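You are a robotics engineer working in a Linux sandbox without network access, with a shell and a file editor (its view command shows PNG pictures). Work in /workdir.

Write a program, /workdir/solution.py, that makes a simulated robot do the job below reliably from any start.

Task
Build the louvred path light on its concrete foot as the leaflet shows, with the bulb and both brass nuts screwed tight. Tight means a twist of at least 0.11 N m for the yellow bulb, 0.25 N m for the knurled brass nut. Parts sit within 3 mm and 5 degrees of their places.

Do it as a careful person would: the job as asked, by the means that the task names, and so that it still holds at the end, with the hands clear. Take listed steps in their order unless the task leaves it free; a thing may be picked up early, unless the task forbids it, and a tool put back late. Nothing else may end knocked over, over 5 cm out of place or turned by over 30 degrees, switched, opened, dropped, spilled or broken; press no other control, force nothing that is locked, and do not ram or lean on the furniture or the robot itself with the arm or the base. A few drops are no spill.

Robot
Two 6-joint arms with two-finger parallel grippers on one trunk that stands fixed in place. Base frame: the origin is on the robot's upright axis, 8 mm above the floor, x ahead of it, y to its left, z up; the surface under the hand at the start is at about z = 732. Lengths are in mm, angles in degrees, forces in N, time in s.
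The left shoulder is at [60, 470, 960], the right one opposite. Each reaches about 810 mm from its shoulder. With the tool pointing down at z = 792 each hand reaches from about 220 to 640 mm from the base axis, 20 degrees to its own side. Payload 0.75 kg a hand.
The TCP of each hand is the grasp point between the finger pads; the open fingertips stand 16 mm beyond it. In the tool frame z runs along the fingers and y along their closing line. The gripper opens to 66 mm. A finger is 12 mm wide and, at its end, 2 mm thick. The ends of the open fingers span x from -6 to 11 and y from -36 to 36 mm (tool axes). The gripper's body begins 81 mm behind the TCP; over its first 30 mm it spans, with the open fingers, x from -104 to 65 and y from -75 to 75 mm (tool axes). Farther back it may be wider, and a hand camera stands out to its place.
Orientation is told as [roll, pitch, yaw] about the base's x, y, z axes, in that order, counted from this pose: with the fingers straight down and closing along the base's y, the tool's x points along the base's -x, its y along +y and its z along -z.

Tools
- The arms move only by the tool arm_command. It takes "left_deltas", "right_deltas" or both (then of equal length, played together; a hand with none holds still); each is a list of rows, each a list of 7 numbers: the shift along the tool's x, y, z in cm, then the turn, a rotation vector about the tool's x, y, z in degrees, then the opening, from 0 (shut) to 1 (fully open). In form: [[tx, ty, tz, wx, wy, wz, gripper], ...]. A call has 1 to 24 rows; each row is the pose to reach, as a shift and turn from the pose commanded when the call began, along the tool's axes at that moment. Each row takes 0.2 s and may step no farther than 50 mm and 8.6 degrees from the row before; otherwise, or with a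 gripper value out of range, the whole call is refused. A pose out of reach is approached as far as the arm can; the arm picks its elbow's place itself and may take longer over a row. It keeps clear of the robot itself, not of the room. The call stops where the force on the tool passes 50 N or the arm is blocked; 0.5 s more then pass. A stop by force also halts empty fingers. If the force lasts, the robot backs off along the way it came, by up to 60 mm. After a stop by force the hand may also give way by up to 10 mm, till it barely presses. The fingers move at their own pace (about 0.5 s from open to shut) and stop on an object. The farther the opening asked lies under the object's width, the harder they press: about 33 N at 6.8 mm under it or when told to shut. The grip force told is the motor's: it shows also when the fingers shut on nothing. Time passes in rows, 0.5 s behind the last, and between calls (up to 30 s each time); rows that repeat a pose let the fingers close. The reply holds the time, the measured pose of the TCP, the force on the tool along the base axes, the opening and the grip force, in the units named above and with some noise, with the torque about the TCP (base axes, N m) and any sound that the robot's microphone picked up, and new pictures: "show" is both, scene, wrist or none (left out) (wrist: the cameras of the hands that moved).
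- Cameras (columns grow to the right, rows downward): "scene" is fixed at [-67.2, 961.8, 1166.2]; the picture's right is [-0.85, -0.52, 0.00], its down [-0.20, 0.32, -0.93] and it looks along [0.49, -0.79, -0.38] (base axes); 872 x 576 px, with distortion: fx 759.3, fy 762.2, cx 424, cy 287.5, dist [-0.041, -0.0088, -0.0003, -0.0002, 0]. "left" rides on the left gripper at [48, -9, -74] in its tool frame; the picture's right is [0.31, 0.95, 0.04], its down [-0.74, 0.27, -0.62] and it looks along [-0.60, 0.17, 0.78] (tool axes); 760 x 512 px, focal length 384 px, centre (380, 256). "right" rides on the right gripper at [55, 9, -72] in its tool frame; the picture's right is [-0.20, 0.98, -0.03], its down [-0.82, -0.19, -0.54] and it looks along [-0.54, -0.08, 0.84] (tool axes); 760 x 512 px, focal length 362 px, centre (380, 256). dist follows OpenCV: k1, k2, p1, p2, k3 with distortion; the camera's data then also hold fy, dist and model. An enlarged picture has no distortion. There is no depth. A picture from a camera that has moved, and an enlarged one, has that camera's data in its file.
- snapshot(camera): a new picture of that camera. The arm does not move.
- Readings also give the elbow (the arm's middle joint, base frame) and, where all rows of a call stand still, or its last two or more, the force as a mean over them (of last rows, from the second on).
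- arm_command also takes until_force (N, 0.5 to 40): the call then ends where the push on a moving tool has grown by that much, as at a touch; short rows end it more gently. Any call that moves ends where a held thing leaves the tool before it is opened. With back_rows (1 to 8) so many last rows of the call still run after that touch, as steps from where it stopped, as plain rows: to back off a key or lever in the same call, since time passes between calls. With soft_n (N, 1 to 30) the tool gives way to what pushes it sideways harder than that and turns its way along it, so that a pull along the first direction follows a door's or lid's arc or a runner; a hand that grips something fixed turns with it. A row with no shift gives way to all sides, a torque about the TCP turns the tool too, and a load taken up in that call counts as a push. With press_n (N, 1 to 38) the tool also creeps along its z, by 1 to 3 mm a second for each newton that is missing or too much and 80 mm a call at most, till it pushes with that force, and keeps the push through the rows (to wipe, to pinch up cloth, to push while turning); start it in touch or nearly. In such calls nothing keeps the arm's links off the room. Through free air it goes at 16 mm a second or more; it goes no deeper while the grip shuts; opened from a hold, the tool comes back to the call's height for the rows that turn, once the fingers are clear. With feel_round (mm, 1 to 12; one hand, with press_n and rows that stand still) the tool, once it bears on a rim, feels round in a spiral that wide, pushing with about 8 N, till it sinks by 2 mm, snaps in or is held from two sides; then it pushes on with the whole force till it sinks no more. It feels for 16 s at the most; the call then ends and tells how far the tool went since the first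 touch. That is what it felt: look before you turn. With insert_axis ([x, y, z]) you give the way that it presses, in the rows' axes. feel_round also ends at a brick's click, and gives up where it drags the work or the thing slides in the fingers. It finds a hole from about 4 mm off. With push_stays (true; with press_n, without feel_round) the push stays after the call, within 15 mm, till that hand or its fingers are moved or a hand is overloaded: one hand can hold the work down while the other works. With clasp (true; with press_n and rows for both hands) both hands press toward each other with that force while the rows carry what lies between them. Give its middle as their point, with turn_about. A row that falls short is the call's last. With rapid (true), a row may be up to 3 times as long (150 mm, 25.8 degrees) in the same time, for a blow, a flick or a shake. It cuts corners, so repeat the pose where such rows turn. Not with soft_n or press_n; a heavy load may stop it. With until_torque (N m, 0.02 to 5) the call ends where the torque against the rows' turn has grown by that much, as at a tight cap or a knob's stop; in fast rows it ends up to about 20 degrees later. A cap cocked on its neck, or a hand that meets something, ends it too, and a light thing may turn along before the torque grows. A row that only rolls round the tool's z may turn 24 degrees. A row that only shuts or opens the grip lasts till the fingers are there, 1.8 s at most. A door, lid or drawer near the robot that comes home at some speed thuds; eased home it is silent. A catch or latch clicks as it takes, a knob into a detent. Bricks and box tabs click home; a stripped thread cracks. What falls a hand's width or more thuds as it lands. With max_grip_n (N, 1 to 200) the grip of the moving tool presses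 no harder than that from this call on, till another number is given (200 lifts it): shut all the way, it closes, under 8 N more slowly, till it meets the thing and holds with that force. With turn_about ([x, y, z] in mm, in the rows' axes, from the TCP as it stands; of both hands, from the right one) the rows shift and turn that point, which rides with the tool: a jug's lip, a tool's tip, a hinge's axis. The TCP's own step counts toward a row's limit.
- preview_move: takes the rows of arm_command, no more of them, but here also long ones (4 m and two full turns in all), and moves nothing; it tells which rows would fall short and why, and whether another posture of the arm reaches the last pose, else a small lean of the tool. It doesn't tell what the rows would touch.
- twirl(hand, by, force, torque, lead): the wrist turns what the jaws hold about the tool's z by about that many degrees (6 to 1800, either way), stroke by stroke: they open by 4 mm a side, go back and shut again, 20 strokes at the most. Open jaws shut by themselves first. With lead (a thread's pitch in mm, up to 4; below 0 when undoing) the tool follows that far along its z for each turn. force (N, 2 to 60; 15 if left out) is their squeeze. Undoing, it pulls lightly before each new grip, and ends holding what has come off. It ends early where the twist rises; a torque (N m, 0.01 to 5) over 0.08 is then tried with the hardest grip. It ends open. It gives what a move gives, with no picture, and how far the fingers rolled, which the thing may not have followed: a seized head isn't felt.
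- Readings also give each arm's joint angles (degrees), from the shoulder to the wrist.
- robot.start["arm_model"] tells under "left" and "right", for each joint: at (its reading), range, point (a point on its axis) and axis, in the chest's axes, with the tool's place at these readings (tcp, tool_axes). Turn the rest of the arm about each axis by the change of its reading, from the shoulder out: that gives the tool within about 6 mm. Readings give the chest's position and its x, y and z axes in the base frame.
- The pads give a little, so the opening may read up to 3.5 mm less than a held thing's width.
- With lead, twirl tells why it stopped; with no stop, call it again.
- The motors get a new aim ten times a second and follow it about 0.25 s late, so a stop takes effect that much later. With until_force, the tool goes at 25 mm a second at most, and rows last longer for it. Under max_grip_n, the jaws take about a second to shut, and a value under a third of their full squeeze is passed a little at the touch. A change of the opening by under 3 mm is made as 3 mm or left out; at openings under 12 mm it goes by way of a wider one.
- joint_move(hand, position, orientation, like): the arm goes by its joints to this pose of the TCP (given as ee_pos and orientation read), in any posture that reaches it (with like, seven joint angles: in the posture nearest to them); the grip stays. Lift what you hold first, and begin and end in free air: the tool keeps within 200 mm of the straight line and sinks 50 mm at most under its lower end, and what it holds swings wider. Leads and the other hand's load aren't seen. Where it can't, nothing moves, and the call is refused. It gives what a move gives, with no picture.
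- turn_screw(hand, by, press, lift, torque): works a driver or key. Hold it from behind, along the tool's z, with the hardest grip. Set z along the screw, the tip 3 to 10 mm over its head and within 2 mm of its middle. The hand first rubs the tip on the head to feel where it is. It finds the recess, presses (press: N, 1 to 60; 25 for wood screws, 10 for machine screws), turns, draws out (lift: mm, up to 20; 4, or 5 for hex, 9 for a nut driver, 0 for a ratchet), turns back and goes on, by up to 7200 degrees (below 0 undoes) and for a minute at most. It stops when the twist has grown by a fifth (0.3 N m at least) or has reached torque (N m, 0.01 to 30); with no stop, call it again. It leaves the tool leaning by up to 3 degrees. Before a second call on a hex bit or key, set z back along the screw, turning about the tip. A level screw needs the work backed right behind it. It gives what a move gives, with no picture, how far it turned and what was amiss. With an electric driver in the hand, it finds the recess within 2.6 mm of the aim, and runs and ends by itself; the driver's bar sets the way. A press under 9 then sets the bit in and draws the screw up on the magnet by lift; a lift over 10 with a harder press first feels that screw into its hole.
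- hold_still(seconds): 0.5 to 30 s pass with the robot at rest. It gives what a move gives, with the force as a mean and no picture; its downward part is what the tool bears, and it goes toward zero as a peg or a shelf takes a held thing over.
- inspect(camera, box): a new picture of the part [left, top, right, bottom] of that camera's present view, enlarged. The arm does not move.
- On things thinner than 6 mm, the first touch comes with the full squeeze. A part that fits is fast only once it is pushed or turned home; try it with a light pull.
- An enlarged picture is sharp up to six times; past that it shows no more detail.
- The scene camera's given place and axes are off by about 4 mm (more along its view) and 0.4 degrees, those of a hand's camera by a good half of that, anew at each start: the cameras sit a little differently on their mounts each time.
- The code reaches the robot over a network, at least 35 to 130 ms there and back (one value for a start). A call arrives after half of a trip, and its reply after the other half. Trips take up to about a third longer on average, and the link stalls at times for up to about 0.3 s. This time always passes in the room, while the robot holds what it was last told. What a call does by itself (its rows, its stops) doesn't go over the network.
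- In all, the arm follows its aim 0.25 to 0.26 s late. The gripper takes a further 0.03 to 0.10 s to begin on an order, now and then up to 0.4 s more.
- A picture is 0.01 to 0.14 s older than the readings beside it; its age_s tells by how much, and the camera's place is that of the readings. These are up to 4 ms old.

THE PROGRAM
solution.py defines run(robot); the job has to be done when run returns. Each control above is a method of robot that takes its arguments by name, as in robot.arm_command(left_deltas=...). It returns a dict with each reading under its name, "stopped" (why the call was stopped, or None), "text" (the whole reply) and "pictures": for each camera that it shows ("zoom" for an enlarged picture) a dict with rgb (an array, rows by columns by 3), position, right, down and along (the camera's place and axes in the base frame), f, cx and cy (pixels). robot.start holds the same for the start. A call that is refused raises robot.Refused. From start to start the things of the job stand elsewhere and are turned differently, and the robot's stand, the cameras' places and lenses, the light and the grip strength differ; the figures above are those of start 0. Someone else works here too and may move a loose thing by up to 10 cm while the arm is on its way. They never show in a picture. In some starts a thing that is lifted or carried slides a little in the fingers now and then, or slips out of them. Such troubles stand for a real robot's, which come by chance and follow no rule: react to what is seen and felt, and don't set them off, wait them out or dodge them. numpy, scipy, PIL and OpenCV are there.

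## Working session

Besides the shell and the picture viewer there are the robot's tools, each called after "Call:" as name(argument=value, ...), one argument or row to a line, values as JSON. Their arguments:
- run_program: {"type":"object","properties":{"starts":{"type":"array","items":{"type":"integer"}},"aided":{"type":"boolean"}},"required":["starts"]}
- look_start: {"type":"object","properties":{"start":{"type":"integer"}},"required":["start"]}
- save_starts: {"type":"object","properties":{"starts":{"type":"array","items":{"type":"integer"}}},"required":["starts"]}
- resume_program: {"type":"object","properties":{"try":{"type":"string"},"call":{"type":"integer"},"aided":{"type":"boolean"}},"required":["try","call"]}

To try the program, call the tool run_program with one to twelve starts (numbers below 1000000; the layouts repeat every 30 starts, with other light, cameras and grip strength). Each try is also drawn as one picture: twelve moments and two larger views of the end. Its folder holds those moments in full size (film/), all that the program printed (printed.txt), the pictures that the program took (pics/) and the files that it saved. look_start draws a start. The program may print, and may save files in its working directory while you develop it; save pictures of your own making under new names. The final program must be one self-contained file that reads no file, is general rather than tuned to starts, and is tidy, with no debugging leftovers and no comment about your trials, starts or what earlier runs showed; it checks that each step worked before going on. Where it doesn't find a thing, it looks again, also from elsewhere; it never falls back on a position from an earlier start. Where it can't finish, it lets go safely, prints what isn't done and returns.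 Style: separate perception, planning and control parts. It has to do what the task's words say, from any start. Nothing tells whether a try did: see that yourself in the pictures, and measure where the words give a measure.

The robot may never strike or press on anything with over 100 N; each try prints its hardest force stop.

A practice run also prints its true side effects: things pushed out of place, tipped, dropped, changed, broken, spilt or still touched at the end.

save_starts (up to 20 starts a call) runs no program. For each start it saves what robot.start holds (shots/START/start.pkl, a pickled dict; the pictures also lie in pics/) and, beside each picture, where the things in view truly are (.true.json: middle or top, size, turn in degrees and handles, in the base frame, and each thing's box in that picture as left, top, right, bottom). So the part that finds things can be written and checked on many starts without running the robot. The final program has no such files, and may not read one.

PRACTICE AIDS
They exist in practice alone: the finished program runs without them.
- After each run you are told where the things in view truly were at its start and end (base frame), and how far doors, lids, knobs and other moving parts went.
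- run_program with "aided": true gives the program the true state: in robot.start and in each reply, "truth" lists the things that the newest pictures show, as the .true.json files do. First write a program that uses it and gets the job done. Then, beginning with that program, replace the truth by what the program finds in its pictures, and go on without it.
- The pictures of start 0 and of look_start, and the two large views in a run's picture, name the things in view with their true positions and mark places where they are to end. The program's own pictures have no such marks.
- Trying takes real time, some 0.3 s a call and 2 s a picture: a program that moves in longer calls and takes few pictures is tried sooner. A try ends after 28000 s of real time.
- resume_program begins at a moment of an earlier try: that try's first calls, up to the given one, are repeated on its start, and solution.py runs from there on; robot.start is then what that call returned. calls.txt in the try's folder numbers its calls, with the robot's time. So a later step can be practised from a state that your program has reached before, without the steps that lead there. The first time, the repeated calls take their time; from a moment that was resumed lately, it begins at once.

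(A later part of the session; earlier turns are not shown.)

```bash
cd /workdir && ls && wc -l src/*.py dev/*.py && cat src/a_geometry.py src/a_shapes.py
```

```text
dev
pics
runs
shots
solution.py
src
start0
   227 src/a_geometry.py
   204 src/a_shapes.py
   306 src/b_calibration.py
    77 src/c_outline.py
   130 src/d_finding.py
   118 src/e_paths.py
   261 src/f_grasps.py
   102 src/g_control.py
    51 dev/data.py
    59 dev/design.py
    21 dev/evalcal.py
    44 dev/exp.py
    33 dev/fing.py
    34 dev/fitk.py
    65 dev/lib.py
     9 dev/mkbench.py
    10 dev/mont.py
     6 dev/pics.py
    11 dev/plot.py
    75 dev/sfm.py
    21 dev/sheet.py
  1439 dev/sol.py
     6 dev/t.py
    16 dev/t2.py
    18 dev/tplan.py
  3343 total
"""Builds the louvred path light with two soft-jointed arms.

Parts of this file: geometry and kinematics, perception, planning, control, the job.
Lengths are in mm and angles in degrees; a pose is a 4 x 4 matrix in the base frame.
"""
import itertools
from dataclasses import dataclass, field, replace
from functools import cached_property

import cv2
import numpy as np
from scipy import ndimage
from scipy.spatial import ConvexHull, cKDTree
from scipy.spatial.transform import Rotation

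# =====================================================================================
# Geometry and kinematics
# =====================================================================================

HANDS = ("left", "right")
UP = np.array([0.0, 0.0, 1.0])


def unit(v):
    return v / np.maximum(np.linalg.norm(v, axis=-1, keepdims=True), 1e-12)


def norm(v):
    return np.linalg.norm(v, axis=-1)


def wrap(angle, period=360.0):
    return (angle + period / 2) % period - period / 2


def heading(v):
    return np.degrees(np.arctan2(v[..., 1], v[..., 0]))


def angle_between(a, b):
    return np.degrees(np.arccos(np.clip((unit(a) * unit(b)).sum(-1), -1, 1)))


def turn(axis, angle):
    """Pose(s) turned about the axis "x", "y" or "z"."""
    a = np.radians(np.asarray(angle, float))
    i, j = {"x": (1, 2), "y": (2, 0), "z": (0, 1)}[axis]
    pose = np.tile(np.eye(4), a.shape + (1, 1))
    pose[..., i, i] = pose[..., j, j] = np.cos(a)
    pose[..., j, i] = np.sin(a)
    pose[..., i, j] = -np.sin(a)
    return pose


def shift(offset):
    offset = np.asarray(offset, float)
    pose = np.tile(np.eye(4), offset.shape[:-1] + (1, 1))
    pose[..., :3, 3] = offset
    return pose


def make_pose(rotation, position):
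    pose = shift(position)
    pose[..., :3, :3] = rotation
    return pose


def twist(step):
    """Pose from a shift and a rotation vector."""
    return make_pose(Rotation.from_rotvec(step[3:], degrees=True).as_matrix(), step[:3])


def rotation_vector(pose):
    return Rotation.from_matrix(pose[..., :3, :3]).as_rotvec(degrees=True)


def inverse(pose):
    return np.linalg.inv(pose)


def apply(pose, points):
    return np.asarray(points, float) @ pose[:3, :3].T + pose[:3, 3]


def raised(pose, height):
    return shift(UP * height) @ pose


def blend(a, b, t):
    """The pose at fraction t of the straight way from a to b."""
    partial = Rotation.from_rotvec(t * rotation_vector(inverse(a) @ b), degrees=True).as_matrix()
    return make_pose(a[:3, :3] @ partial, (1 - t) * a[:3, 3] + t * b[:3, 3])


def pose_along(axis, position, x_hint=(1.0, 0.0, 0.0)):
    """A pose whose z is the axis and whose x is near the hint."""
    z = unit(np.asarray(axis, float))
    y = np.cross(z, x_hint)
    y = unit(y if norm(y) > 0.1 else np.cross(z, np.roll(x_hint, 1)))
    return make_pose(np.column_stack([np.cross(y, z), y, z]), position)


def nearest_rotation(matrix):
    u, _, vt = np.linalg.svd(matrix)
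    return u @ vt


def circle(count):
    a = (np.arange(count) + 0.5) * 2 * np.pi / count
    return np.column_stack([np.cos(a), np.sin(a), np.zeros(count)])


def lattice(*axes):
    return np.stack(np.meshgrid(*axes, indexing="ij"), -1).reshape(-1, len(axes)).astype(float)


SHOULDER = {"left": np.array([60.0, 470.0, 960.0]), "right": np.array([60.0, -470.0, 960.0])}
JOINT_SIGN = {"left": np.array([-1.0, 1, 1, -1, 1, -1]), "right": np.ones(6)}
UPPER_ARM = np.array([59.55, 0.0, 300.0])
FOREARM = 300.0
WRIST_TO_TCP = 199.9
FINGERS_DOWN = turn("y", 180)


def link_poses(hand, joints):
    """Poses of the shoulder, elbow, wrist and tool for joint angles of shape (..., 6)."""
    a = np.moveaxis(np.asarray(joints, float) * JOINT_SIGN[hand], -1, 0)
    shoulder = shift(SHOULDER[hand]) @ turn("z", a[0]) @ turn("y", a[1])
    elbow = shoulder @ shift(UPPER_ARM) @ turn("y", a[2] - 90)
    wrist = elbow @ shift([FOREARM, 0, 0]) @ turn("x", a[3]) @ turn("y", a[4])
    tool = wrist @ turn("x", a[5]) @ shift([WRIST_TO_TCP, 0, 0]) @ turn("y", 90)
    return shoulder, elbow, wrist, tool


def forward(hand, joints):
    return link_poses(hand, joints)[3]


def solve_joints(hand, tool):
    """Elbow-up joint angles for tool pose(s); NaN where the wrist is out of reach."""
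    w = tool[..., :3, 3] - WRIST_TO_TCP * tool[..., :3, 2] - SHOULDER[hand]
    upper, span = norm(UPPER_ARM), norm(w)
    crank = np.degrees(np.arctan2(UPPER_ARM[0], UPPER_ARM[2]))

    def corner(a, b, opposite):
        return np.degrees(np.arccos(np.clip((a * a + b * b - opposite ** 2) / (2 * a * b), -1, 1)))

    waist = heading(w)
    lift = np.degrees(np.arctan2(norm(w[..., :2]), w[..., 2])) - corner(upper, span, FOREARM) - crank
    bend = 180 - corner(upper, FOREARM, span) + crank
    m = turn("y", 90 - lift - bend) @ turn("z", -waist) @ tool @ turn("y", -90)
    wrist = np.degrees([np.arctan2(m[..., 1, 0], -m[..., 2, 0]), np.arccos(np.clip(m[..., 0, 0], -1, 1)),
                        np.arctan2(m[..., 0, 1], m[..., 0, 2])])
    joints = np.stack([waist, lift, bend, *wrist], -1) * JOINT_SIGN[hand]
    return np.where((span < upper + FOREARM)[..., None], joints, np.nan)


def gravity_torques(hand, joints):
    """Rough torque (N m) that the arm's own weight puts on each joint."""
    shoulder, elbow, wrist, tool = link_poses(hand, joints)
    masses = [(0.8, apply(shoulder, 0.68 * UPPER_ARM)), (0.75, apply(elbow, [186, 0, 0])),
              (0.9, apply(tool, [-12, 0, -115]))]
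    hinges = [(shoulder, 1, 0), (elbow, 1, 1), (elbow, 0, 2), (wrist, 1, 2), (tool, 2, 2)]
    torques = [0.0]
    for link, axis, first in hinges:
        moment = sum(mass * (centre - link[:3, 3]) for mass, centre in masses[first:])
        torques.append(9.81e-3 * (moment[0] * link[1, axis] - moment[1] * link[0, axis]))
    return np.array(torques) * JOINT_SIGN[hand]


def read_joints(reply, hand):
    """Joint readings, made finer with the readings of the tool and the elbow."""
    coarse = np.array(reply[hand + "_joint angles"], float)[[0, 1, 3, 4, 5, 6]]
    sway = np.array(reply["chest position"], float) - [0, 0, 960]
    rotation = Rotation.from_euler("xyz", reply[hand + "_orientation"], degrees=True).as_matrix()
    trials = coarse + np.vstack([np.zeros(6), 0.01 * np.eye(6)])
    _, elbow, _, tool = link_poses(hand, trials)
    errors = np.hstack([trials - coarse,
                        0.7 * (tool[:, :3, 3] + sway - reply[hand + "_ee_pos"]),
                        0.1 * (elbow[:, :3, 3] + sway - reply[hand + "_elbow"]),
                        rotation_vector((tool @ FINGERS_DOWN)[:, :3, :3] @ rotation.T)])
    return coarse - np.linalg.lstsq((errors[1:] - errors[0]).T / 0.01, errors[0], rcond=None)[0]


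class ArmModel:
    """Relates an arm's readings to where its tool and camera truly are.

    The errors are: six joint offsets, the give of four joints under gravity (per N m), the camera's
    shift and turn on its bracket, the shoulder's shift and turn, and the focal length's relative error.
    """

    SPREAD = np.array([2.0] * 3 + [4.0] * 3 + [0.04, 0.06, 0.4, 0.4] + [0.25] * 3 + [0.2] * 3
                      + [6.0] * 3 + [0.6, 0.6, 0.01] + [0.003])

    def __init__(self, hand, bracket):
        self.hand = hand
        self.bracket = bracket
        self.errors = np.zeros(len(self.SPREAD))
        self.expected = np.zeros(len(self.SPREAD))

    def joint_error(self, joints, errors=None):
        e = self.errors if errors is None else errors
        return e[:6] + np.r_[0, e[6:10], 0] * gravity_torques(self.hand, joints)

    def true_joints(self, readings):
        return readings + self.joint_error(readings)

    def readings_for(self, joints):
        return joints - self.joint_error(joints - self.errors[:6])

    def mount(self, errors=None):
        """The camera's pose in the tool frame."""
        return self.bracket @ twist((self.errors if errors is None else errors)[10:16])

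    def stand(self, errors=None):
        shoulder = shift(SHOULDER[self.hand])
        return shoulder @ twist((self.errors if errors is None else errors)[16:22]) @ inverse(shoulder)

    def camera(self, readings, errors=None):
        joints = readings + self.joint_error(readings, errors)
        return self.stand(errors) @ forward(self.hand, joints) @ self.mount(errors)

    def tool(self, joints):
        return self.stand() @ forward(self.hand, joints)

    def solve(self, tool):
        return solve_joints(self.hand, inverse(self.stand()) @ tool)
# =====================================================================================
# Shapes of the gripper and of the parts
# =====================================================================================


def slab_corners(slabs):
    """Corners of a convex piece given as cross-sections (z, x from, x to, y from, y to)."""
    return np.array([(x, y, z) for z, *ends in slabs for x in ends[:2] for y in ends[2:]], float)


FULL_OPENING = 66.0
FINGERTIP = np.array([3.0, 0.0, 16.0])
FINGER_PIECES = [  # y counts from the finger's own tip outward
    slab_corners([(16.3, -2, 8.2, -0.2, 2.6), (-35, -20.3, 18.6, 4.8, 24.5), (-40, -22.5, 21, 5.3, 24.5)]),
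    slab_corners([(-38, -22, 21.5, 5, 24.5), (-45, -24, 27, 5.5, 24.5), (-50, -25, 29, 6, 24.5),
                  (-55, -26, 28.5, 6, 24.5), (-60, -22, 24, 6, 24.5), (-81, -20, 23, 6, 24.5)])]
BODY_BOXES = np.array([[(-34, -79, -150), (34, 79, -78)], [(34, -36, -115), (74, 36, -60)],
                       [(-110, -28, -152), (-30, 28, -94)], [(-40, -45, -225), (40, 45, -150)]], float)
FOREARM_RADIUS = 45.0
FINGER_EDGES = np.array([[(-3.25, 0.32, 12), (-21.14, 5.24, -38)], [(8.82, 4.19, 12), (16.13, 19.75, -24)]])

ROD_OFFSET = 43.2


class Shape:
    """A turned part. A profile runs counter-clockwise round its section as (radius, height, is a rim).

    The twin is a second profile, a rod or a rod's hole, that stands on both sides on the x axis.
    """

    CELL = 0.25
    BORDER = 12.0

    def __init__(self, name, profile, twin=None):
        self.name, self.has_twins = name, twin is not None
        self.bodies = [(np.zeros(3), np.array(profile, float))]
        if self.has_twins:
            self.bodies += [(np.array([side * ROD_OFFSET, 0, 0]), np.array(twin, float)) for side in (-1, 1)]
        self.radius, self.height = np.vstack([p for _, p in self.bodies])[:, :2].max(0)
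        self.tables = [self._distance_table(p) for _, p in self.bodies]
        self.corners = np.vstack([self._corner_samples(*body) for body in self.bodies])
        self.flanks = np.vstack([self._flank_samples(*body, 0.35 * self.radius ** 0.5) for body in self.bodies])
        self.skin = np.vstack([(x, 0, z) + r * circle(int(1.5 * r) + 3) for body in self.bodies
                               for x, r, z, *_ in self._flank_samples(*body, 4.0, 0.0)])

    def _distance_table(self, profile):
        size = np.ceil((profile[:, :2].max(0) + [self.BORDER, 2 * self.BORDER]) / self.CELL).astype(int)
        solid = np.zeros(size[::-1], np.uint8)
        cv2.fillPoly(solid, [np.rint((profile[:, :2] + [0, self.BORDER]) / self.CELL).astype(np.int32)], 1)
        return self.CELL * (ndimage.distance_transform_edt(1 - solid) - ndimage.distance_transform_edt(solid) + solid)

    @staticmethod
    def _normals(profile):
        return unit(np.diff(profile[:, :2], axis=0))[:, ::-1] * [1, -1]

    def _corner_samples(self, offset, profile):
        """Rows of (point, tangent, normal before, normal after, is a rim, is of a twin) round each corner."""
        normals, rows = np.pad(self._normals(profile), ((1, 1), (0, 0)), "edge"), []
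        for (r, z, rim), before, after in zip(profile, normals, normals[1:]):
            ring = circle(int(14 * r ** 0.5))
            faces = [ring * n[0] + UP * n[1] for n in (before, after)]
            rows.append(np.hstack([offset + ring * r + UP * z, np.cross(UP, ring), *faces,
                                   np.tile([rim, offset.any()], (len(ring), 1))]))
        return np.vstack(rows)

    def _flank_samples(self, offset, profile, spacing, phase=0.5):
        """Rows of (x of the axis, radius, height, normal) along the profile."""
        rows = []
        for a, b, normal in zip(profile[:, :2], profile[1:, :2], self._normals(profile)):
            count = int(norm(b - a) / spacing + 1 - phase)
            rows += [(offset[0], *(a + (b - a) * (i + phase) / count), *normal) for i in range(count)]
        return np.array(rows).reshape(-1, 5)

    def distance(self, points):
        """Signed distance of points, given in the part's frame."""
        distances = []
        for (offset, _), table in zip(self.bodies, self.tables):
            r = np.hypot(points[..., 0] - offset[0], points[..., 1]) / self.CELL
            z = (points[..., 2] + self.BORDER) / self.CELL
            col, row = np.minimum(r, table.shape[1] - 1), np.clip(z, 0, table.shape[0] - 1)
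            distances.append(table[(row + 0.5).astype(int), (col + 0.5).astype(int)]
                             + self.CELL * np.hypot(r - col, z - row))
        return np.min(distances, 0)

    def contour(self, eye):
        """The lines that an eye sees: points, directions across the lines, and which are the twins'."""
        point, tangent, before, after, flags = np.split(self.corners, [3, 6, 9, 12], 1)
        front = [((eye - point) * n).sum(1) > 0 for n in (before, after)]
        shown = (front[0] != front[1]) | (front[0] & (flags[:, 0] > 0))
        points, across = [point[shown]], [unit(np.cross(tangent, eye - point))[shown]]
        twins = [flags[shown, 1] > 0]
        x, r, z, outward, upward = self.flanks[self.flanks[:, 3] > 0.05].T
        cosine = (r - upward / outward * (eye[2] - z)) / np.hypot(eye[0] - x, eye[1])
        grazed = np.abs(cosine) < 0.95
        for side in (-1, 1):
            a = np.arctan2(eye[1], eye[0] - x) + side * np.arccos(np.clip(cosine, -1, 1))
            points.append(np.column_stack([x + r * np.cos(a), r * np.sin(a), z])[grazed])
            across.append(np.column_stack([outward * np.cos(a), outward * np.sin(a), upward])[grazed])
            twins.append(x[grazed] != 0)
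        return np.vstack(points), np.vstack(across), np.concatenate(twins)


def sleeve(radius, height, bore, chamfer):
    return [(bore, chamfer, 1), (bore + chamfer, 0, 1), (radius, 0, 1), (radius, height, 1),
            (bore + chamfer, height, 1), (bore, height - chamfer, 1)]


FOOT_TOP, COLLAR_TOP, SOCKET_TOP, ROD_TOP = 37.5, 47.0, 60.0, 137.0
PLATE_BOTTOM, PLATE_TOP = 14.0, 16.8
GLOBE_RADIUS, GLOBE_HEIGHT = 16.75, 37.3

FOOT = Shape("foot", [(0, 0, 0), (58.5, 0, 1), (58.5, FOOT_TOP, 1), (55.75, FOOT_TOP, 1), (28, FOOT_TOP, 1),
                      (28, COLLAR_TOP, 1), (26.1, COLLAR_TOP, 1), (26.1, FOOT_TOP, 0), (13.25, FOOT_TOP, 1),
                      (13.25, SOCKET_TOP, 1), (7.75, SOCKET_TOP, 1), (6.75, 59, 1), (6.75, 45, 0), (0, 45, 0)],
             twin=[(0, FOOT_TOP, 0), (2.6, FOOT_TOP, 0), (2.6, ROD_TOP - 1.2, 0), (1.4, ROD_TOP, 0), (0, ROD_TOP, 0)])
BULB = Shape("bulb", [(0, 0, 0), (2.7, 0, 0), (6, 4.5, 0), (6.1, 15.4, 1), (8.4, 17.6, 0), (12.7, 26.3, 1)]
             + [(GLOBE_RADIUS * np.cos(a), GLOBE_HEIGHT + GLOBE_RADIUS * np.sin(a), 0)
                for a in np.radians(np.arange(-30, 91, 10))])
JAR = Shape("jar", [(22, 0, 0), (24.3, 0, 1), (24.3, 11, 0), (26.6, 17, 0), (26.6, 84, 1), (24.3, 86.3, 1),
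                    (0, 86.3, 0), (0, 83, 0), (22, 83, 0)])
TUBE = Shape("tube", sleeve(7.5, 28.2, 3.25, 1.0))
NUT = Shape("nut", sleeve(10.7, 15.0, 2.85, 1.05))
ROD_HOLE = [(4.0, PLATE_TOP, 0), (3.5, PLATE_TOP, 1), (3.5, PLATE_TOP - 0.4, 0)]
RING = Shape("ring", [(28.5, PLATE_BOTTOM, 0), (53.5, PLATE_BOTTOM, 0), (62, 0, 0), (64.6, 0, 1),
                      (55.5, PLATE_TOP, 1), (28.5, PLATE_TOP, 1), (28.5, PLATE_BOTTOM, 0)], twin=ROD_HOLE)
HOOD = Shape("hood", [(0, PLATE_BOTTOM, 0), (53.5, PLATE_BOTTOM, 0), (65, 0, 0), (67.5, 0, 1), (55.5, PLATE_TOP, 1),
                      (29.5, PLATE_TOP, 1), (8.5, 27.2, 1), (8.5, 42.2, 1), (5.75, 45, 1), (0, 45, 0)], twin=ROD_HOLE)
PEG = Shape("peg", [(0, 0, 0), (2.7, 0, 0), (2.7, 12, 1), (0, 12, 0)])
HOLDER = Shape("holder", sleeve(15.5, 11.0, 7.0, 0.2))

BOARD_SIZE = np.array([290.0, 655.0, 11.3])
BOARD_FIXTURES = [(PEG, x, y) for x in (-93, -37) for y in (-269, -209, -162, -115)] + [(HOLDER, -98, 107)]


@dataclass(eq=False)
class Part:
    shape: Shape
    pose: np.ndarray
    scale: float

    @property
    def axis(self):
        return self.pose[:3, 2]

    @property
    def centre(self):
        return self.point(self.shape.height / 2)

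    @property
    def size(self):
        """Radius of a ball round it."""
        return self.scale * np.hypot(self.shape.radius, self.shape.height / 2)

    @property
    def skin(self):
        return apply(self.pose, self.shape.skin * self.scale)

    def point(self, height, side=0):
        """A point on its axis, or on that of a rod or hole (side -1 or 1)."""
        return apply(self.pose, self.scale * np.array([side * ROD_OFFSET, 0, height]))

    def local(self, points):
        return (points - self.pose[:3, 3]) @ self.pose[:3, :3] / self.scale

    def distance(self, points):
        return self.scale * self.shape.distance(self.local(points))

    def at(self, pose):
        return replace(self, pose=pose)

    def hides(self, points, eye):
        """Which points it hides from the eye."""
        rays = unit(eye - points)
        middle = ((self.centre - points) * rays).sum(1)
        half = np.sqrt(np.maximum(self.size ** 2 + middle ** 2 - norm(self.centre - points) ** 2, 0))
        near = np.flatnonzero((half > 0) & (middle + half > 0))
        first = np.maximum(middle - half, 0.5)[near, None]
        depths = first + ((middle + half)[near, None] - first) * np.linspace(0, 1, 40) ** 1.5
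        hidden = np.zeros(len(points), bool)
        hidden[near] = (self.distance(points[near, None] + depths[..., None] * rays[near, None]) < -0.3).any(1)
        return hidden


@dataclass(frozen=True)
class Seat:
    """A part's place on the foot: on which rod (0: in the middle), how high, and where it meets its guide."""
    shape: Shape
    side: int
    height: float
    entry: float

    def pose(self, foot, height=None):
        return make_pose(foot.pose[:3, :3], foot.point(self.height if height is None else height, self.side))


def leaflet_seats():
    """The seats in the leaflet's order: bulb, jar, three times two tubes and a louvre or the hood, two nuts."""
    seats, level = [Seat(BULB, 0, 45.0, SOCKET_TOP - 2), Seat(JAR, 0, FOOT_TOP, COLLAR_TOP)], FOOT_TOP
    for plate in (RING, RING, HOOD):
        seats += [Seat(TUBE, side, level, ROD_TOP) for side in (-1, 1)]
        level += TUBE.height - PLATE_BOTTOM
        seats.append(Seat(plate, 0, level, ROD_TOP - PLATE_BOTTOM))
        level += PLATE_TOP
    return seats + [Seat(NUT, side, level, ROD_TOP) for side in (-1, 1)]
```

View /workdir/start0/pics/000_scene.png

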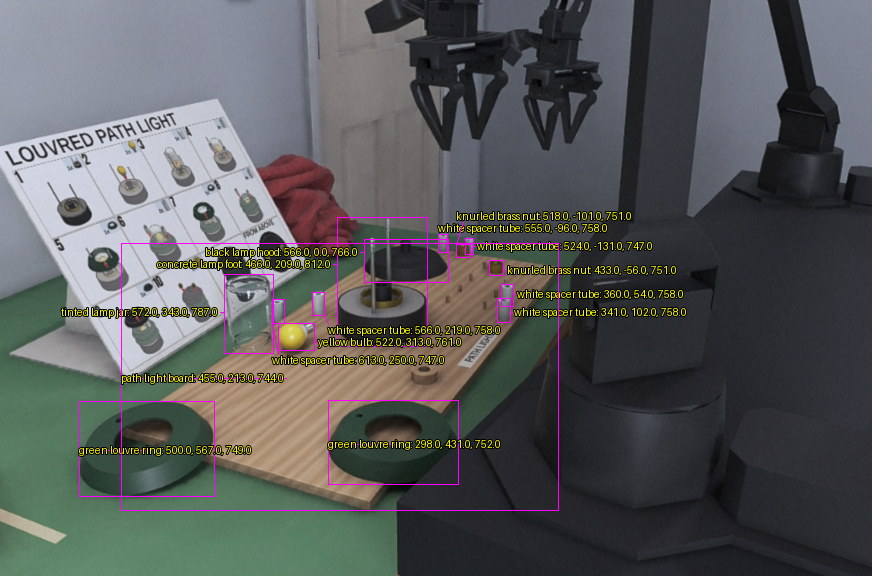

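```bash
cd /workdir && cat src/b_calibration.py src/c_outline.py
```

```text
# =====================================================================================
# Perception: pictures and self-calibration
# =====================================================================================


def told_camera(picture):
    axes = np.column_stack([picture["right"], picture["down"], picture["along"]]).astype(float)
    return make_pose(nearest_rotation(axes), picture["position"])


class View:
    """One picture of a hand's camera, with the arm's readings at that moment."""

    def __init__(self, picture, model, opening):
        self.rgb = np.ascontiguousarray(picture["rgb"], np.uint8)
        self.levels = [cv2.GaussianBlur(self.rgb, (0, 0), 0.5)]
        for _ in range(3):
            self.levels.append(cv2.pyrDown(self.levels[-1]))
        self.told_focal = float(picture["f"])
        self.centre = np.array([picture["cx"], picture["cy"]], float) - 0.5
        self.model, self.opening = model, opening
        self.readings = solve_joints(model.hand, told_camera(picture) @ inverse(model.bracket))
        self.refresh()
        self.mask_fingers()

    def refresh(self):
        self.pose = self.model.camera(self.readings)
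        self.tool = self.pose @ inverse(self.model.mount())
        self.eye = self.pose[:3, 3]
        self.focal = self.told_focal * (1 + self.model.errors[-1])

    def project(self, points):
        local = (points - self.eye) @ self.pose[:3, :3]
        return self.centre + self.focal * local[..., :2] / np.maximum(local[..., 2:], 1e-3)

    def slope(self, points):
        """How the points' pixels move, per mm along the base's axes."""
        return np.stack([self.project(points + 0.01 * d) - self.project(points) for d in np.eye(3)], -1) / 0.01

    def rays(self, pixels):
        flat = (pixels - self.centre) / self.focal
        return unit(flat @ self.pose[:3, :2].T + self.pose[:3, 2])

    def shows(self, pixels):
        """Which pixels lie in the picture and not on the fingers."""
        rows, cols = self.clear.shape
        u, v = np.moveaxis(np.rint(np.clip(pixels, -9, 9999)).astype(int), -1, 0)
        inside = (u >= 2) & (u < cols - 2) & (v >= 2) & (v < rows - 2)
        return inside & self.clear[np.clip(v, 0, rows - 1), np.clip(u, 0, cols - 1)]

    def colours(self, pixels, level=0):
        flat = (pixels / 2 ** level).astype(np.float32).reshape(len(pixels), -1, 2)
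        values = cv2.remap(self.levels[level], flat, None, cv2.INTER_LINEAR, borderMode=cv2.BORDER_REPLICATE)
        return values.reshape(pixels.shape[:-1] + (3,)).astype(np.float32)

    def mask_fingers(self):
        mask = np.ones(self.rgb.shape[:2], np.uint8)
        for side, piece in itertools.product((-1, 1), FINGER_PIECES):
            corners = apply(self.tool, (piece + [0, self.opening / 2, 0]) * [1, side, 1])
            outline = cv2.convexHull(np.clip(self.project(corners), -3e4, 3e4).astype(np.int32))
            cv2.fillConvexPoly(mask, outline, 0)
        self.clear = cv2.erode(mask, None, iterations=int(self.focal / 130)) > 0


def find_features(view):
    sift = cv2.SIFT_create(2500, contrastThreshold=0.012, edgeThreshold=10, enable_precise_upscale=True)
    mask = cv2.erode(view.clear.astype(np.uint8), np.ones((25, 25), np.uint8))
    points, marks = sift.detectAndCompute(cv2.cvtColor(view.rgb, cv2.COLOR_RGB2GRAY), mask)
    if marks is None or len(marks) < 2:
        return np.zeros((2, 2)), np.zeros((2, 128), np.float32)
    return np.array([p.pt for p in points]), np.sqrt(marks / np.maximum(marks.sum(1, keepdims=True), 1))


def match_features(view_a, features_a, view_b, features_b, slack):
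    """Pairs of like features whose rays meet within the slack (radians)."""
    base = view_b.eye - view_a.eye
    planes = unit(np.cross(view_a.rays(features_a[0]), base)).astype(np.float32)
    likeness = features_a[1] @ features_b[1].T
    likeness[np.abs(planes @ view_b.rays(features_b[0]).T.astype(np.float32)) > slack] = 0
    index = np.arange(len(likeness))
    best, back = likeness.argmax(1), likeness.argmax(0)
    first = likeness[index, best]
    likeness[index, best] = 0
    good = (back[best] == index) & (first > 0.9) & (1 - first < 0.6 * (1 - likeness.max(1)))
    return np.column_stack([index, best])[good]


def link_tracks(views, features, slack):
    """Rows of (view, point, u, v) for features that several views share."""
    groups = {}
    for i, j in itertools.combinations(range(len(views)), 2):
        for a, b in match_features(views[i], features[i], views[j], features[j], slack):
            keys = [(i, *np.round(features[i][0][a], 2)), (j, *np.round(features[j][0][b], 2))]
            one, other = (groups.setdefault(key, {key[0]: key}) for key in keys)
            if one is not other and not one.keys() & other.keys():
                one.update(other)
                groups.update((key, one) for key in other.values())
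    tracks = {id(group): group for group in groups.values() if len(group) >= 2}
    return np.array([(key[0], n, key[1], key[2]) for n, track in enumerate(tracks.values())
                     for key in track.values()])


def triangulate(views, tracks, slack):
    """Keeps the tracks whose rays meet well; returns them with their points."""
    cam, point = tracks[:, 0].astype(int), tracks[:, 1].astype(int)
    eyes = np.array([view.eye for view in views])[cam]
    rays = np.zeros_like(eyes)
    for i, view in enumerate(views):
        rays[cam == i] = view.rays(tracks[cam == i, 2:])
    across = np.eye(3) - rays[:, :, None] * rays[:, None]
    count = np.bincount(point)
    lhs, rhs = np.tile(1e-9 * np.eye(3), (len(count), 1, 1)), np.zeros((len(count), 3, 1))
    np.add.at(lhs, point, across)
    np.add.at(rhs, point, across @ eyes[:, :, None])
    points = np.linalg.solve(lhs, rhs)[..., 0]
    astray = np.bincount(point, np.radians(angle_between(points[point] - eyes, rays)) > slack)
    keep = (astray == 0) & (np.linalg.eigvalsh(lhs)[:, 0] > 0.012)
    keep &= (points[:, 2] > -100) & (points[:, 2] < 1030)
    tracks = tracks[keep[point]]
    tracks[:, 1] = (np.cumsum(keep) - 1)[tracks[:, 1].astype(int)]
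    return tracks, points[keep]


@dataclass
class Bundle:
    """Sightings of points: rows of (view, point, u, v), each with a 2 x 2 weight."""
    tracks: np.ndarray
    weights: np.ndarray
    points: np.ndarray
    level: bool = False  # the points share one height


def normal_equations(views, bundle, scale):
    """Least-squares system for the arms' errors and a common height, with the points eliminated."""
    size = len(ArmModel.SPREAD)
    cam, point = bundle.tracks[:, 0].astype(int), bundle.tracks[:, 1].astype(int)
    by_error, by_point = np.zeros((len(cam), 2, 2 * size + 2)), np.zeros((len(cam), 2, 3))
    for i, view in enumerate(views):
        rows, model = cam == i, view.model
        seen = bundle.points[point[rows]]
        pixels, slope = view.project(seen), view.slope(seen)
        moves = [apply(view.pose @ inverse(model.camera(view.readings, model.errors + 1e-3 * d)), seen) - seen
                 for d in np.eye(size)]
        block = slope @ np.stack(moves, -1) / 1e-3
        block[..., -1] = pixels - view.centre
        first = size * HANDS.index(model.hand)
        by_point[rows], by_error[rows, :, first:first + size] = slope, block
        by_error[rows, :, -1] = pixels - bundle.tracks[rows, 2:]
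    if bundle.level:
        by_error[..., -2], by_point[..., 2] = by_point[..., 2], 0
    a, b = bundle.weights @ by_error, bundle.weights @ by_point
    miss = norm(a[..., -1])
    trust = (1 / (1 + (miss / scale) ** 2))[:, None, None]
    a, b = a * trust, b * trust
    own = np.tile(1e-5 * np.eye(3), (len(bundle.points), 1, 1))
    mixed = np.zeros((len(bundle.points), 3, a.shape[-1]))
    np.add.at(own, point, b.transpose(0, 2, 1) @ b)
    np.add.at(mixed, point, b.transpose(0, 2, 1) @ a)
    follow = np.linalg.solve(own, mixed)
    return np.tensordot(a, a, ((0, 1), (0, 1))) - np.tensordot(mixed, follow, ((0, 1), (0, 1))), follow, miss


def adjust_bundles(models, views, bundles, scale):
    """One step of fitting the arms' errors and the points; returns the first bundle's misses."""
    systems = [normal_equations(views, bundle, scale) for bundle in bundles]
    total = sum(system[0] for system in systems)
    prior = np.r_[np.tile(ArmModel.SPREAD, 2), 50] ** -2.0
    surprise = np.concatenate([models[hand].errors - models[hand].expected for hand in HANDS] + [[0]])
    step = -np.linalg.solve(total[:-1, :-1] + np.diag(prior), total[:-1, -1] + prior * surprise)
    for bundle, (_, follow, _) in zip(bundles, systems):
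        bundle.points += UP * step[-1] * bundle.level - np.clip(follow @ np.r_[step, 1], -100, 100)
    for hand, change in zip(HANDS, np.split(step[:-1], 2)):
        models[hand].errors += change
    for view in views:
        view.refresh()
    return systems[0][2]


class Chart:
    """A level grid over the table; its rows run along the base's x."""

    CORNER = np.array([170.0, -440.0])
    EXTENT = np.array([624, 1152])

    def __init__(self, step):
        self.step = step
        self.shape = tuple(int(n) for n in self.EXTENT // step)

    def points(self, height):
        cells = np.moveaxis(np.indices(self.shape), 0, -1)
        return np.dstack([self.place(cells), np.broadcast_to(height, self.shape)])

    def place(self, cells):
        return self.CORNER + self.step * np.asarray(cells)

    def read(self, layer, points):
        cells = np.rint((np.asarray(points)[..., :2] - self.CORNER) / self.step).astype(int)
        return layer[np.clip(cells[..., 0], 0, self.shape[0] - 1), np.clip(cells[..., 1], 0, self.shape[1] - 1)]

    def warp(self, view, image, height):
        """An image of the view as it falls on the chart at that height; zero where it is not seen."""
        lens = np.array([[view.focal, 0, view.centre[0]], [0, view.focal, view.centre[1]], [0, 0, 1]])
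        sheet = np.column_stack([[0, self.step, 0], [self.step, 0, 0], np.r_[self.CORNER, height] - view.eye])
        homography = lens @ view.pose[:3, :3].T @ sheet
        flat = cv2.warpPerspective(image, homography, self.shape[::-1],
                                   flags=cv2.INTER_LINEAR | cv2.WARP_INVERSE_MAP)
        rows, cols = np.ogrid[:self.shape[0], :self.shape[1]]
        across = (sheet[0, 1] * rows + sheet[0, 2]) ** 2 + (sheet[1, 0] * cols + sheet[1, 2]) ** 2
        depth = homography[2, 0] * cols + homography[2, 1] * rows + homography[2, 2]
        flat[(depth < 1) | (across > (1.6 * sheet[2, 2]) ** 2)] = 0
        return flat


def blur(image, sigma):
    return cv2.GaussianBlur(image, (0, 0), sigma)


def grain_layers(views, chart, height):
    """Each view's fine light and dark pattern on the chart; zero where it is not seen."""
    layers = []
    for view in views:
        light = np.log(cv2.cvtColor(view.rgb, cv2.COLOR_RGB2GRAY).astype(np.float32) + 10) * view.clear
        flat = chart.warp(view, light, height)
        whole = cv2.erode((flat > 1).astype(np.uint8), None, iterations=int(8 / chart.step))
        layers.append((blur(flat, 1.2 / chart.step) - blur(flat, 3.0 / chart.step)) * whole)
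    return np.array(layers)


def rough_board_height(views):
    """The height at which the views agree best about the wood's grain."""
    def agreement(height):
        layers = np.clip(grain_layers(views, Chart(2), height), -0.02, 0.02)
        return (layers.sum(0) ** 2).sum() / (layers ** 2).sum()
    return max(np.arange(724.0, 786.0, 3.0), key=agreement)


def board_bundle(views, height, cell=24):
    """Sightings of patches of the board's surface, each weighted by what its pattern can tell."""
    chart = Chart(1)
    layers = grain_layers(views, chart, height)
    mean = layers.sum(0) / np.maximum((layers != 0).sum(0), 1)
    for _ in range(2):
        trust = np.array([(layer != 0) / (blur((layer - mean) ** 2, 4) + 2e-5) for layer in layers])
        mean = (layers * trust).sum(0) / np.maximum(trust.sum(0), 1)

    def patches(image):
        return image.reshape(-1, cell, chart.shape[1] // cell, cell).swapaxes(1, 2).reshape(-1, cell * cell)

    pattern = patches(mean)
    slopes = np.stack([patches(g) for g in np.gradient(mean)], 1).astype(float)
    structure = slopes @ slopes.transpose(0, 2, 1) + 1e-9 * np.eye(2)
    strength, directions = np.linalg.eigh(structure)
    points = chart.points(height)[::cell, ::cell].reshape(-1, 3) + np.r_[cell - 1, cell - 1, 0] / 2
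    tracks, weights = [], []
    for i, (view, layer) in enumerate(zip(views, layers)):
        seen = patches(layer)
        rows = np.flatnonzero(((seen != 0).mean(1) > 0.98) & ((unit(seen) * unit(pattern)).sum(1) > 0.8))
        rest = unit(seen[rows]) * norm(pattern[rows])[:, None] - pattern[rows]
        offset = -np.linalg.solve(structure[rows], slopes[rows] @ rest[..., None])[..., 0]
        spread = np.sqrt(60 * rest.var(1)[:, None] / strength[rows] + 0.15 ** 2)
        found = points[rows] + np.pad(offset, ((0, 0), (0, 1)))
        tracks.append(np.column_stack([np.full(len(rows), i), rows, view.project(found)]))
        weights.append(directions[rows].transpose(0, 2, 1) / spread[..., None]
                       @ np.linalg.inv(view.slope(found)[..., :2]))
    return Bundle(np.vstack(tracks), np.vstack(weights), points, level=True)


def locate_camera(model, views):
    """Finds how a camera sits on its bracket from where it sees the fingers' straight edges."""
    prior = np.array([2, 2, 4, 0.1, 0.1, 0.2]) ** -2.0
    for reach in (7, 7, 5, 3, 2, 1, 0.6):
        lhs, rhs = np.diag(prior), -prior * model.errors[10:16]
        for view, side, edge in itertools.product(views, (-1, 1), FINGER_EDGES):
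            ends = apply(view.tool, (edge + [0, view.opening / 2, 0]) * [1, side, 1])
            points = np.linspace(*ends, 20)
            across = unit(np.cross(ends[1] - ends[0], points - view.eye))
            offset, clarity, _ = find_edges(view, points, across, reach)
            slopes = -np.hstack([m @ view.pose[:3, :3] for m in (across, np.radians(np.cross(points - view.eye, across)))])
            inside = (np.abs(view.project(points) - view.centre) < view.centre - 10).all(1)
            weighted = slopes.T * clarity * inside / (reach ** 2 + 9 * offset ** 2)
            lhs, rhs = lhs + weighted @ slopes, rhs + weighted @ offset
        model.errors[10:16] += np.linalg.solve(lhs, rhs)
        for view in views:
            view.refresh()
    model.expected = model.errors.copy()
    for view in views:
        view.mask_fingers()


def calibrate(models, views):
    """Finds the arms' errors from the survey; returns the board's height and points of the room."""
    for model in models.values():
        locate_camera(model, [view for view in views if view.model is model])
    features = [find_features(view) for view in views]
    for slack, scales in ((0.2, np.geomspace(90, 4, 14)), (0.03, np.geomspace(12, 2, 6)), (0.006, (3, 2, 2))):
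        tracks, points = triangulate(views, link_tracks(views, features, slack), slack)
        room = Bundle(tracks, np.tile(1.5 * np.eye(2), (len(tracks), 1, 1)), points)
        for scale in scales:
            adjust_bundles(models, views, [room], scale)
    height = rough_board_height(views)
    for scale in (6, 4, 3, 2, 2, 2):
        board = board_bundle(views, height)
        for _ in range(2):
            miss = adjust_bundles(models, views, [room, board], scale)
        height = board.points[0, 2]
    return height, room.points[np.bincount(room.tracks[:, 1].astype(int), miss < 1.5) >= 3]
# =====================================================================================
# Perception: fitting a part's outline to the pictures
# =====================================================================================


def visible_contour(part, view, others=()):
    points, across, twins = part.shape.contour(part.local(view.eye))
    points, across = apply(part.pose, points * part.scale), across @ part.pose[:3, :3].T
    keep = np.flatnonzero(view.shows(view.project(points)))
    for body in (part, *others):
        keep = keep[~body.hides(points[keep], view.eye)]
    return points[keep], across[keep], twins[keep]


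def find_edges(view, points, across, reach):
    """For each point, the edge near it: how far across (mm), how clear (0 to 1), and the mm of a pixel."""
    pixels = view.project(points)
    along = unit(view.project(points + 0.1 * unit(np.cross(across, points - view.eye))) - pixels)
    normal = along[:, ::-1] * [1, -1]
    density = ((view.project(points + 0.1 * across) - pixels) * normal).sum(1) / 0.1
    step = max(reach * np.abs(density).mean() / 8, 0.4)
    level = int(np.clip(np.log2(step) + 0.5, 0, 3))
    offsets = np.arange(-11, 12)
    grid = (pixels[:, None, None] + step * offsets[:, None, None] * normal[:, None, None]
            + max(step, 1) * np.array([-1.5, 0, 1.5])[:, None] * along[:, None, None])
    colours = view.colours(grid, level).mean(2)
    gap = 1 if step > 0.7 else 2
    ahead, behind = np.roll(colours, -gap, 1), np.roll(colours, gap, 1)
    contrast = (norm(ahead - behind) / np.sqrt(colours.mean((1, 2)) + 5)[:, None])[:, 2:-2]
    left, middle, right = contrast[:, :-2], contrast[:, 1:-1], contrast[:, 2:]
    clarity = np.where((middle > left) & (middle >= right), middle ** 2 / (middle ** 2 + 1.5 ** 2), 0)
    clarity *= (middle / np.maximum(middle.max(1, keepdims=True), 1e-6)) ** 0.3
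    pick = np.arange(len(points)), (clarity * np.exp(-0.5 * (offsets[3:-3] / 6) ** 2)).argmax(1)
    fraction = 0.5 * (right - left)[pick] / np.maximum((2 * middle - left - right)[pick], 1e-6)
    return (pick[1] - 8 + np.clip(fraction, -1, 1)) * step / density, clarity[pick], 1 / np.abs(density)


def sightings(part, views, reach, others=()):
    """The part's contour in all views, with the edges found near it."""
    found = [(np.zeros((0, 3)), np.zeros((0, 3)), np.zeros(0, bool), *np.zeros((3, 0)))]
    for view in views:
        points, across, twins = visible_contour(part, view, others)
        if len(points):
            found.append((points, across, twins, *find_edges(view, points, across, reach)))
    return [np.concatenate(column) for column in zip(*found)]


def support(part, views, others=(), slack=0.5, twins_only=False):
    """The share of the part's contour that the pictures bear out."""
    _, _, twins, offset, clarity, pixel = sightings(part, views, 3 * slack, others)
    agreement = (clarity * np.exp(-0.5 * offset ** 2 / (slack ** 2 + (0.5 * pixel) ** 2)))[twins | (not twins_only)]
    return agreement.sum() / (len(agreement) + 10)


def fit_outline(part, views, reaches, others=(), spread=(20, 20, 20, 20, 20, 20, 1e-5), axes=np.eye(3)):
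    """The part, moved onto its edges. The spread tells how far it may shift, turn (in those axes) and grow."""
    moved, prior = np.zeros(7), np.asarray(spread, float) ** -2.0
    for reach in reaches:
        points, across, _, offset, clarity, pixel = sightings(part, views, reach, others)
        arms = points - part.centre
        slopes = np.column_stack([across @ axes, np.radians(np.cross(arms, across)) @ axes, (arms * across).sum(1)])
        step = np.zeros(7)
        for slack in np.array([1, 0.6, 0.4, 0.25]) * reach:
            miss = (offset - slopes @ step) / np.hypot(slack, 0.7 * pixel)
            weighted = slopes.T * clarity / (1 + miss ** 2) ** 2 / (slack ** 2 + 0.3 + 4 * pixel ** 2)
            step = np.linalg.solve(weighted @ slopes + np.diag(prior), weighted @ offset - prior * moved)
        moved += step
        frame = make_pose(axes, part.centre)
        sink = shift(-UP * step[6] * part.scale * part.shape.height / 2)
        part = Part(part.shape, frame @ twist(step[:6]) @ inverse(frame) @ part.pose @ sink, part.scale * (1 + step[6]))
    return part


def find_spin(part, views):
    """The part, turned about its axis to where its rods or holes are seen."""
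    turned = [part.at(part.pose @ turn("z", angle)) for angle in np.arange(-90, 90, 3)]
    return max(turned, key=lambda trial: support(trial, views, slack=1.0, twins_only=True))
```

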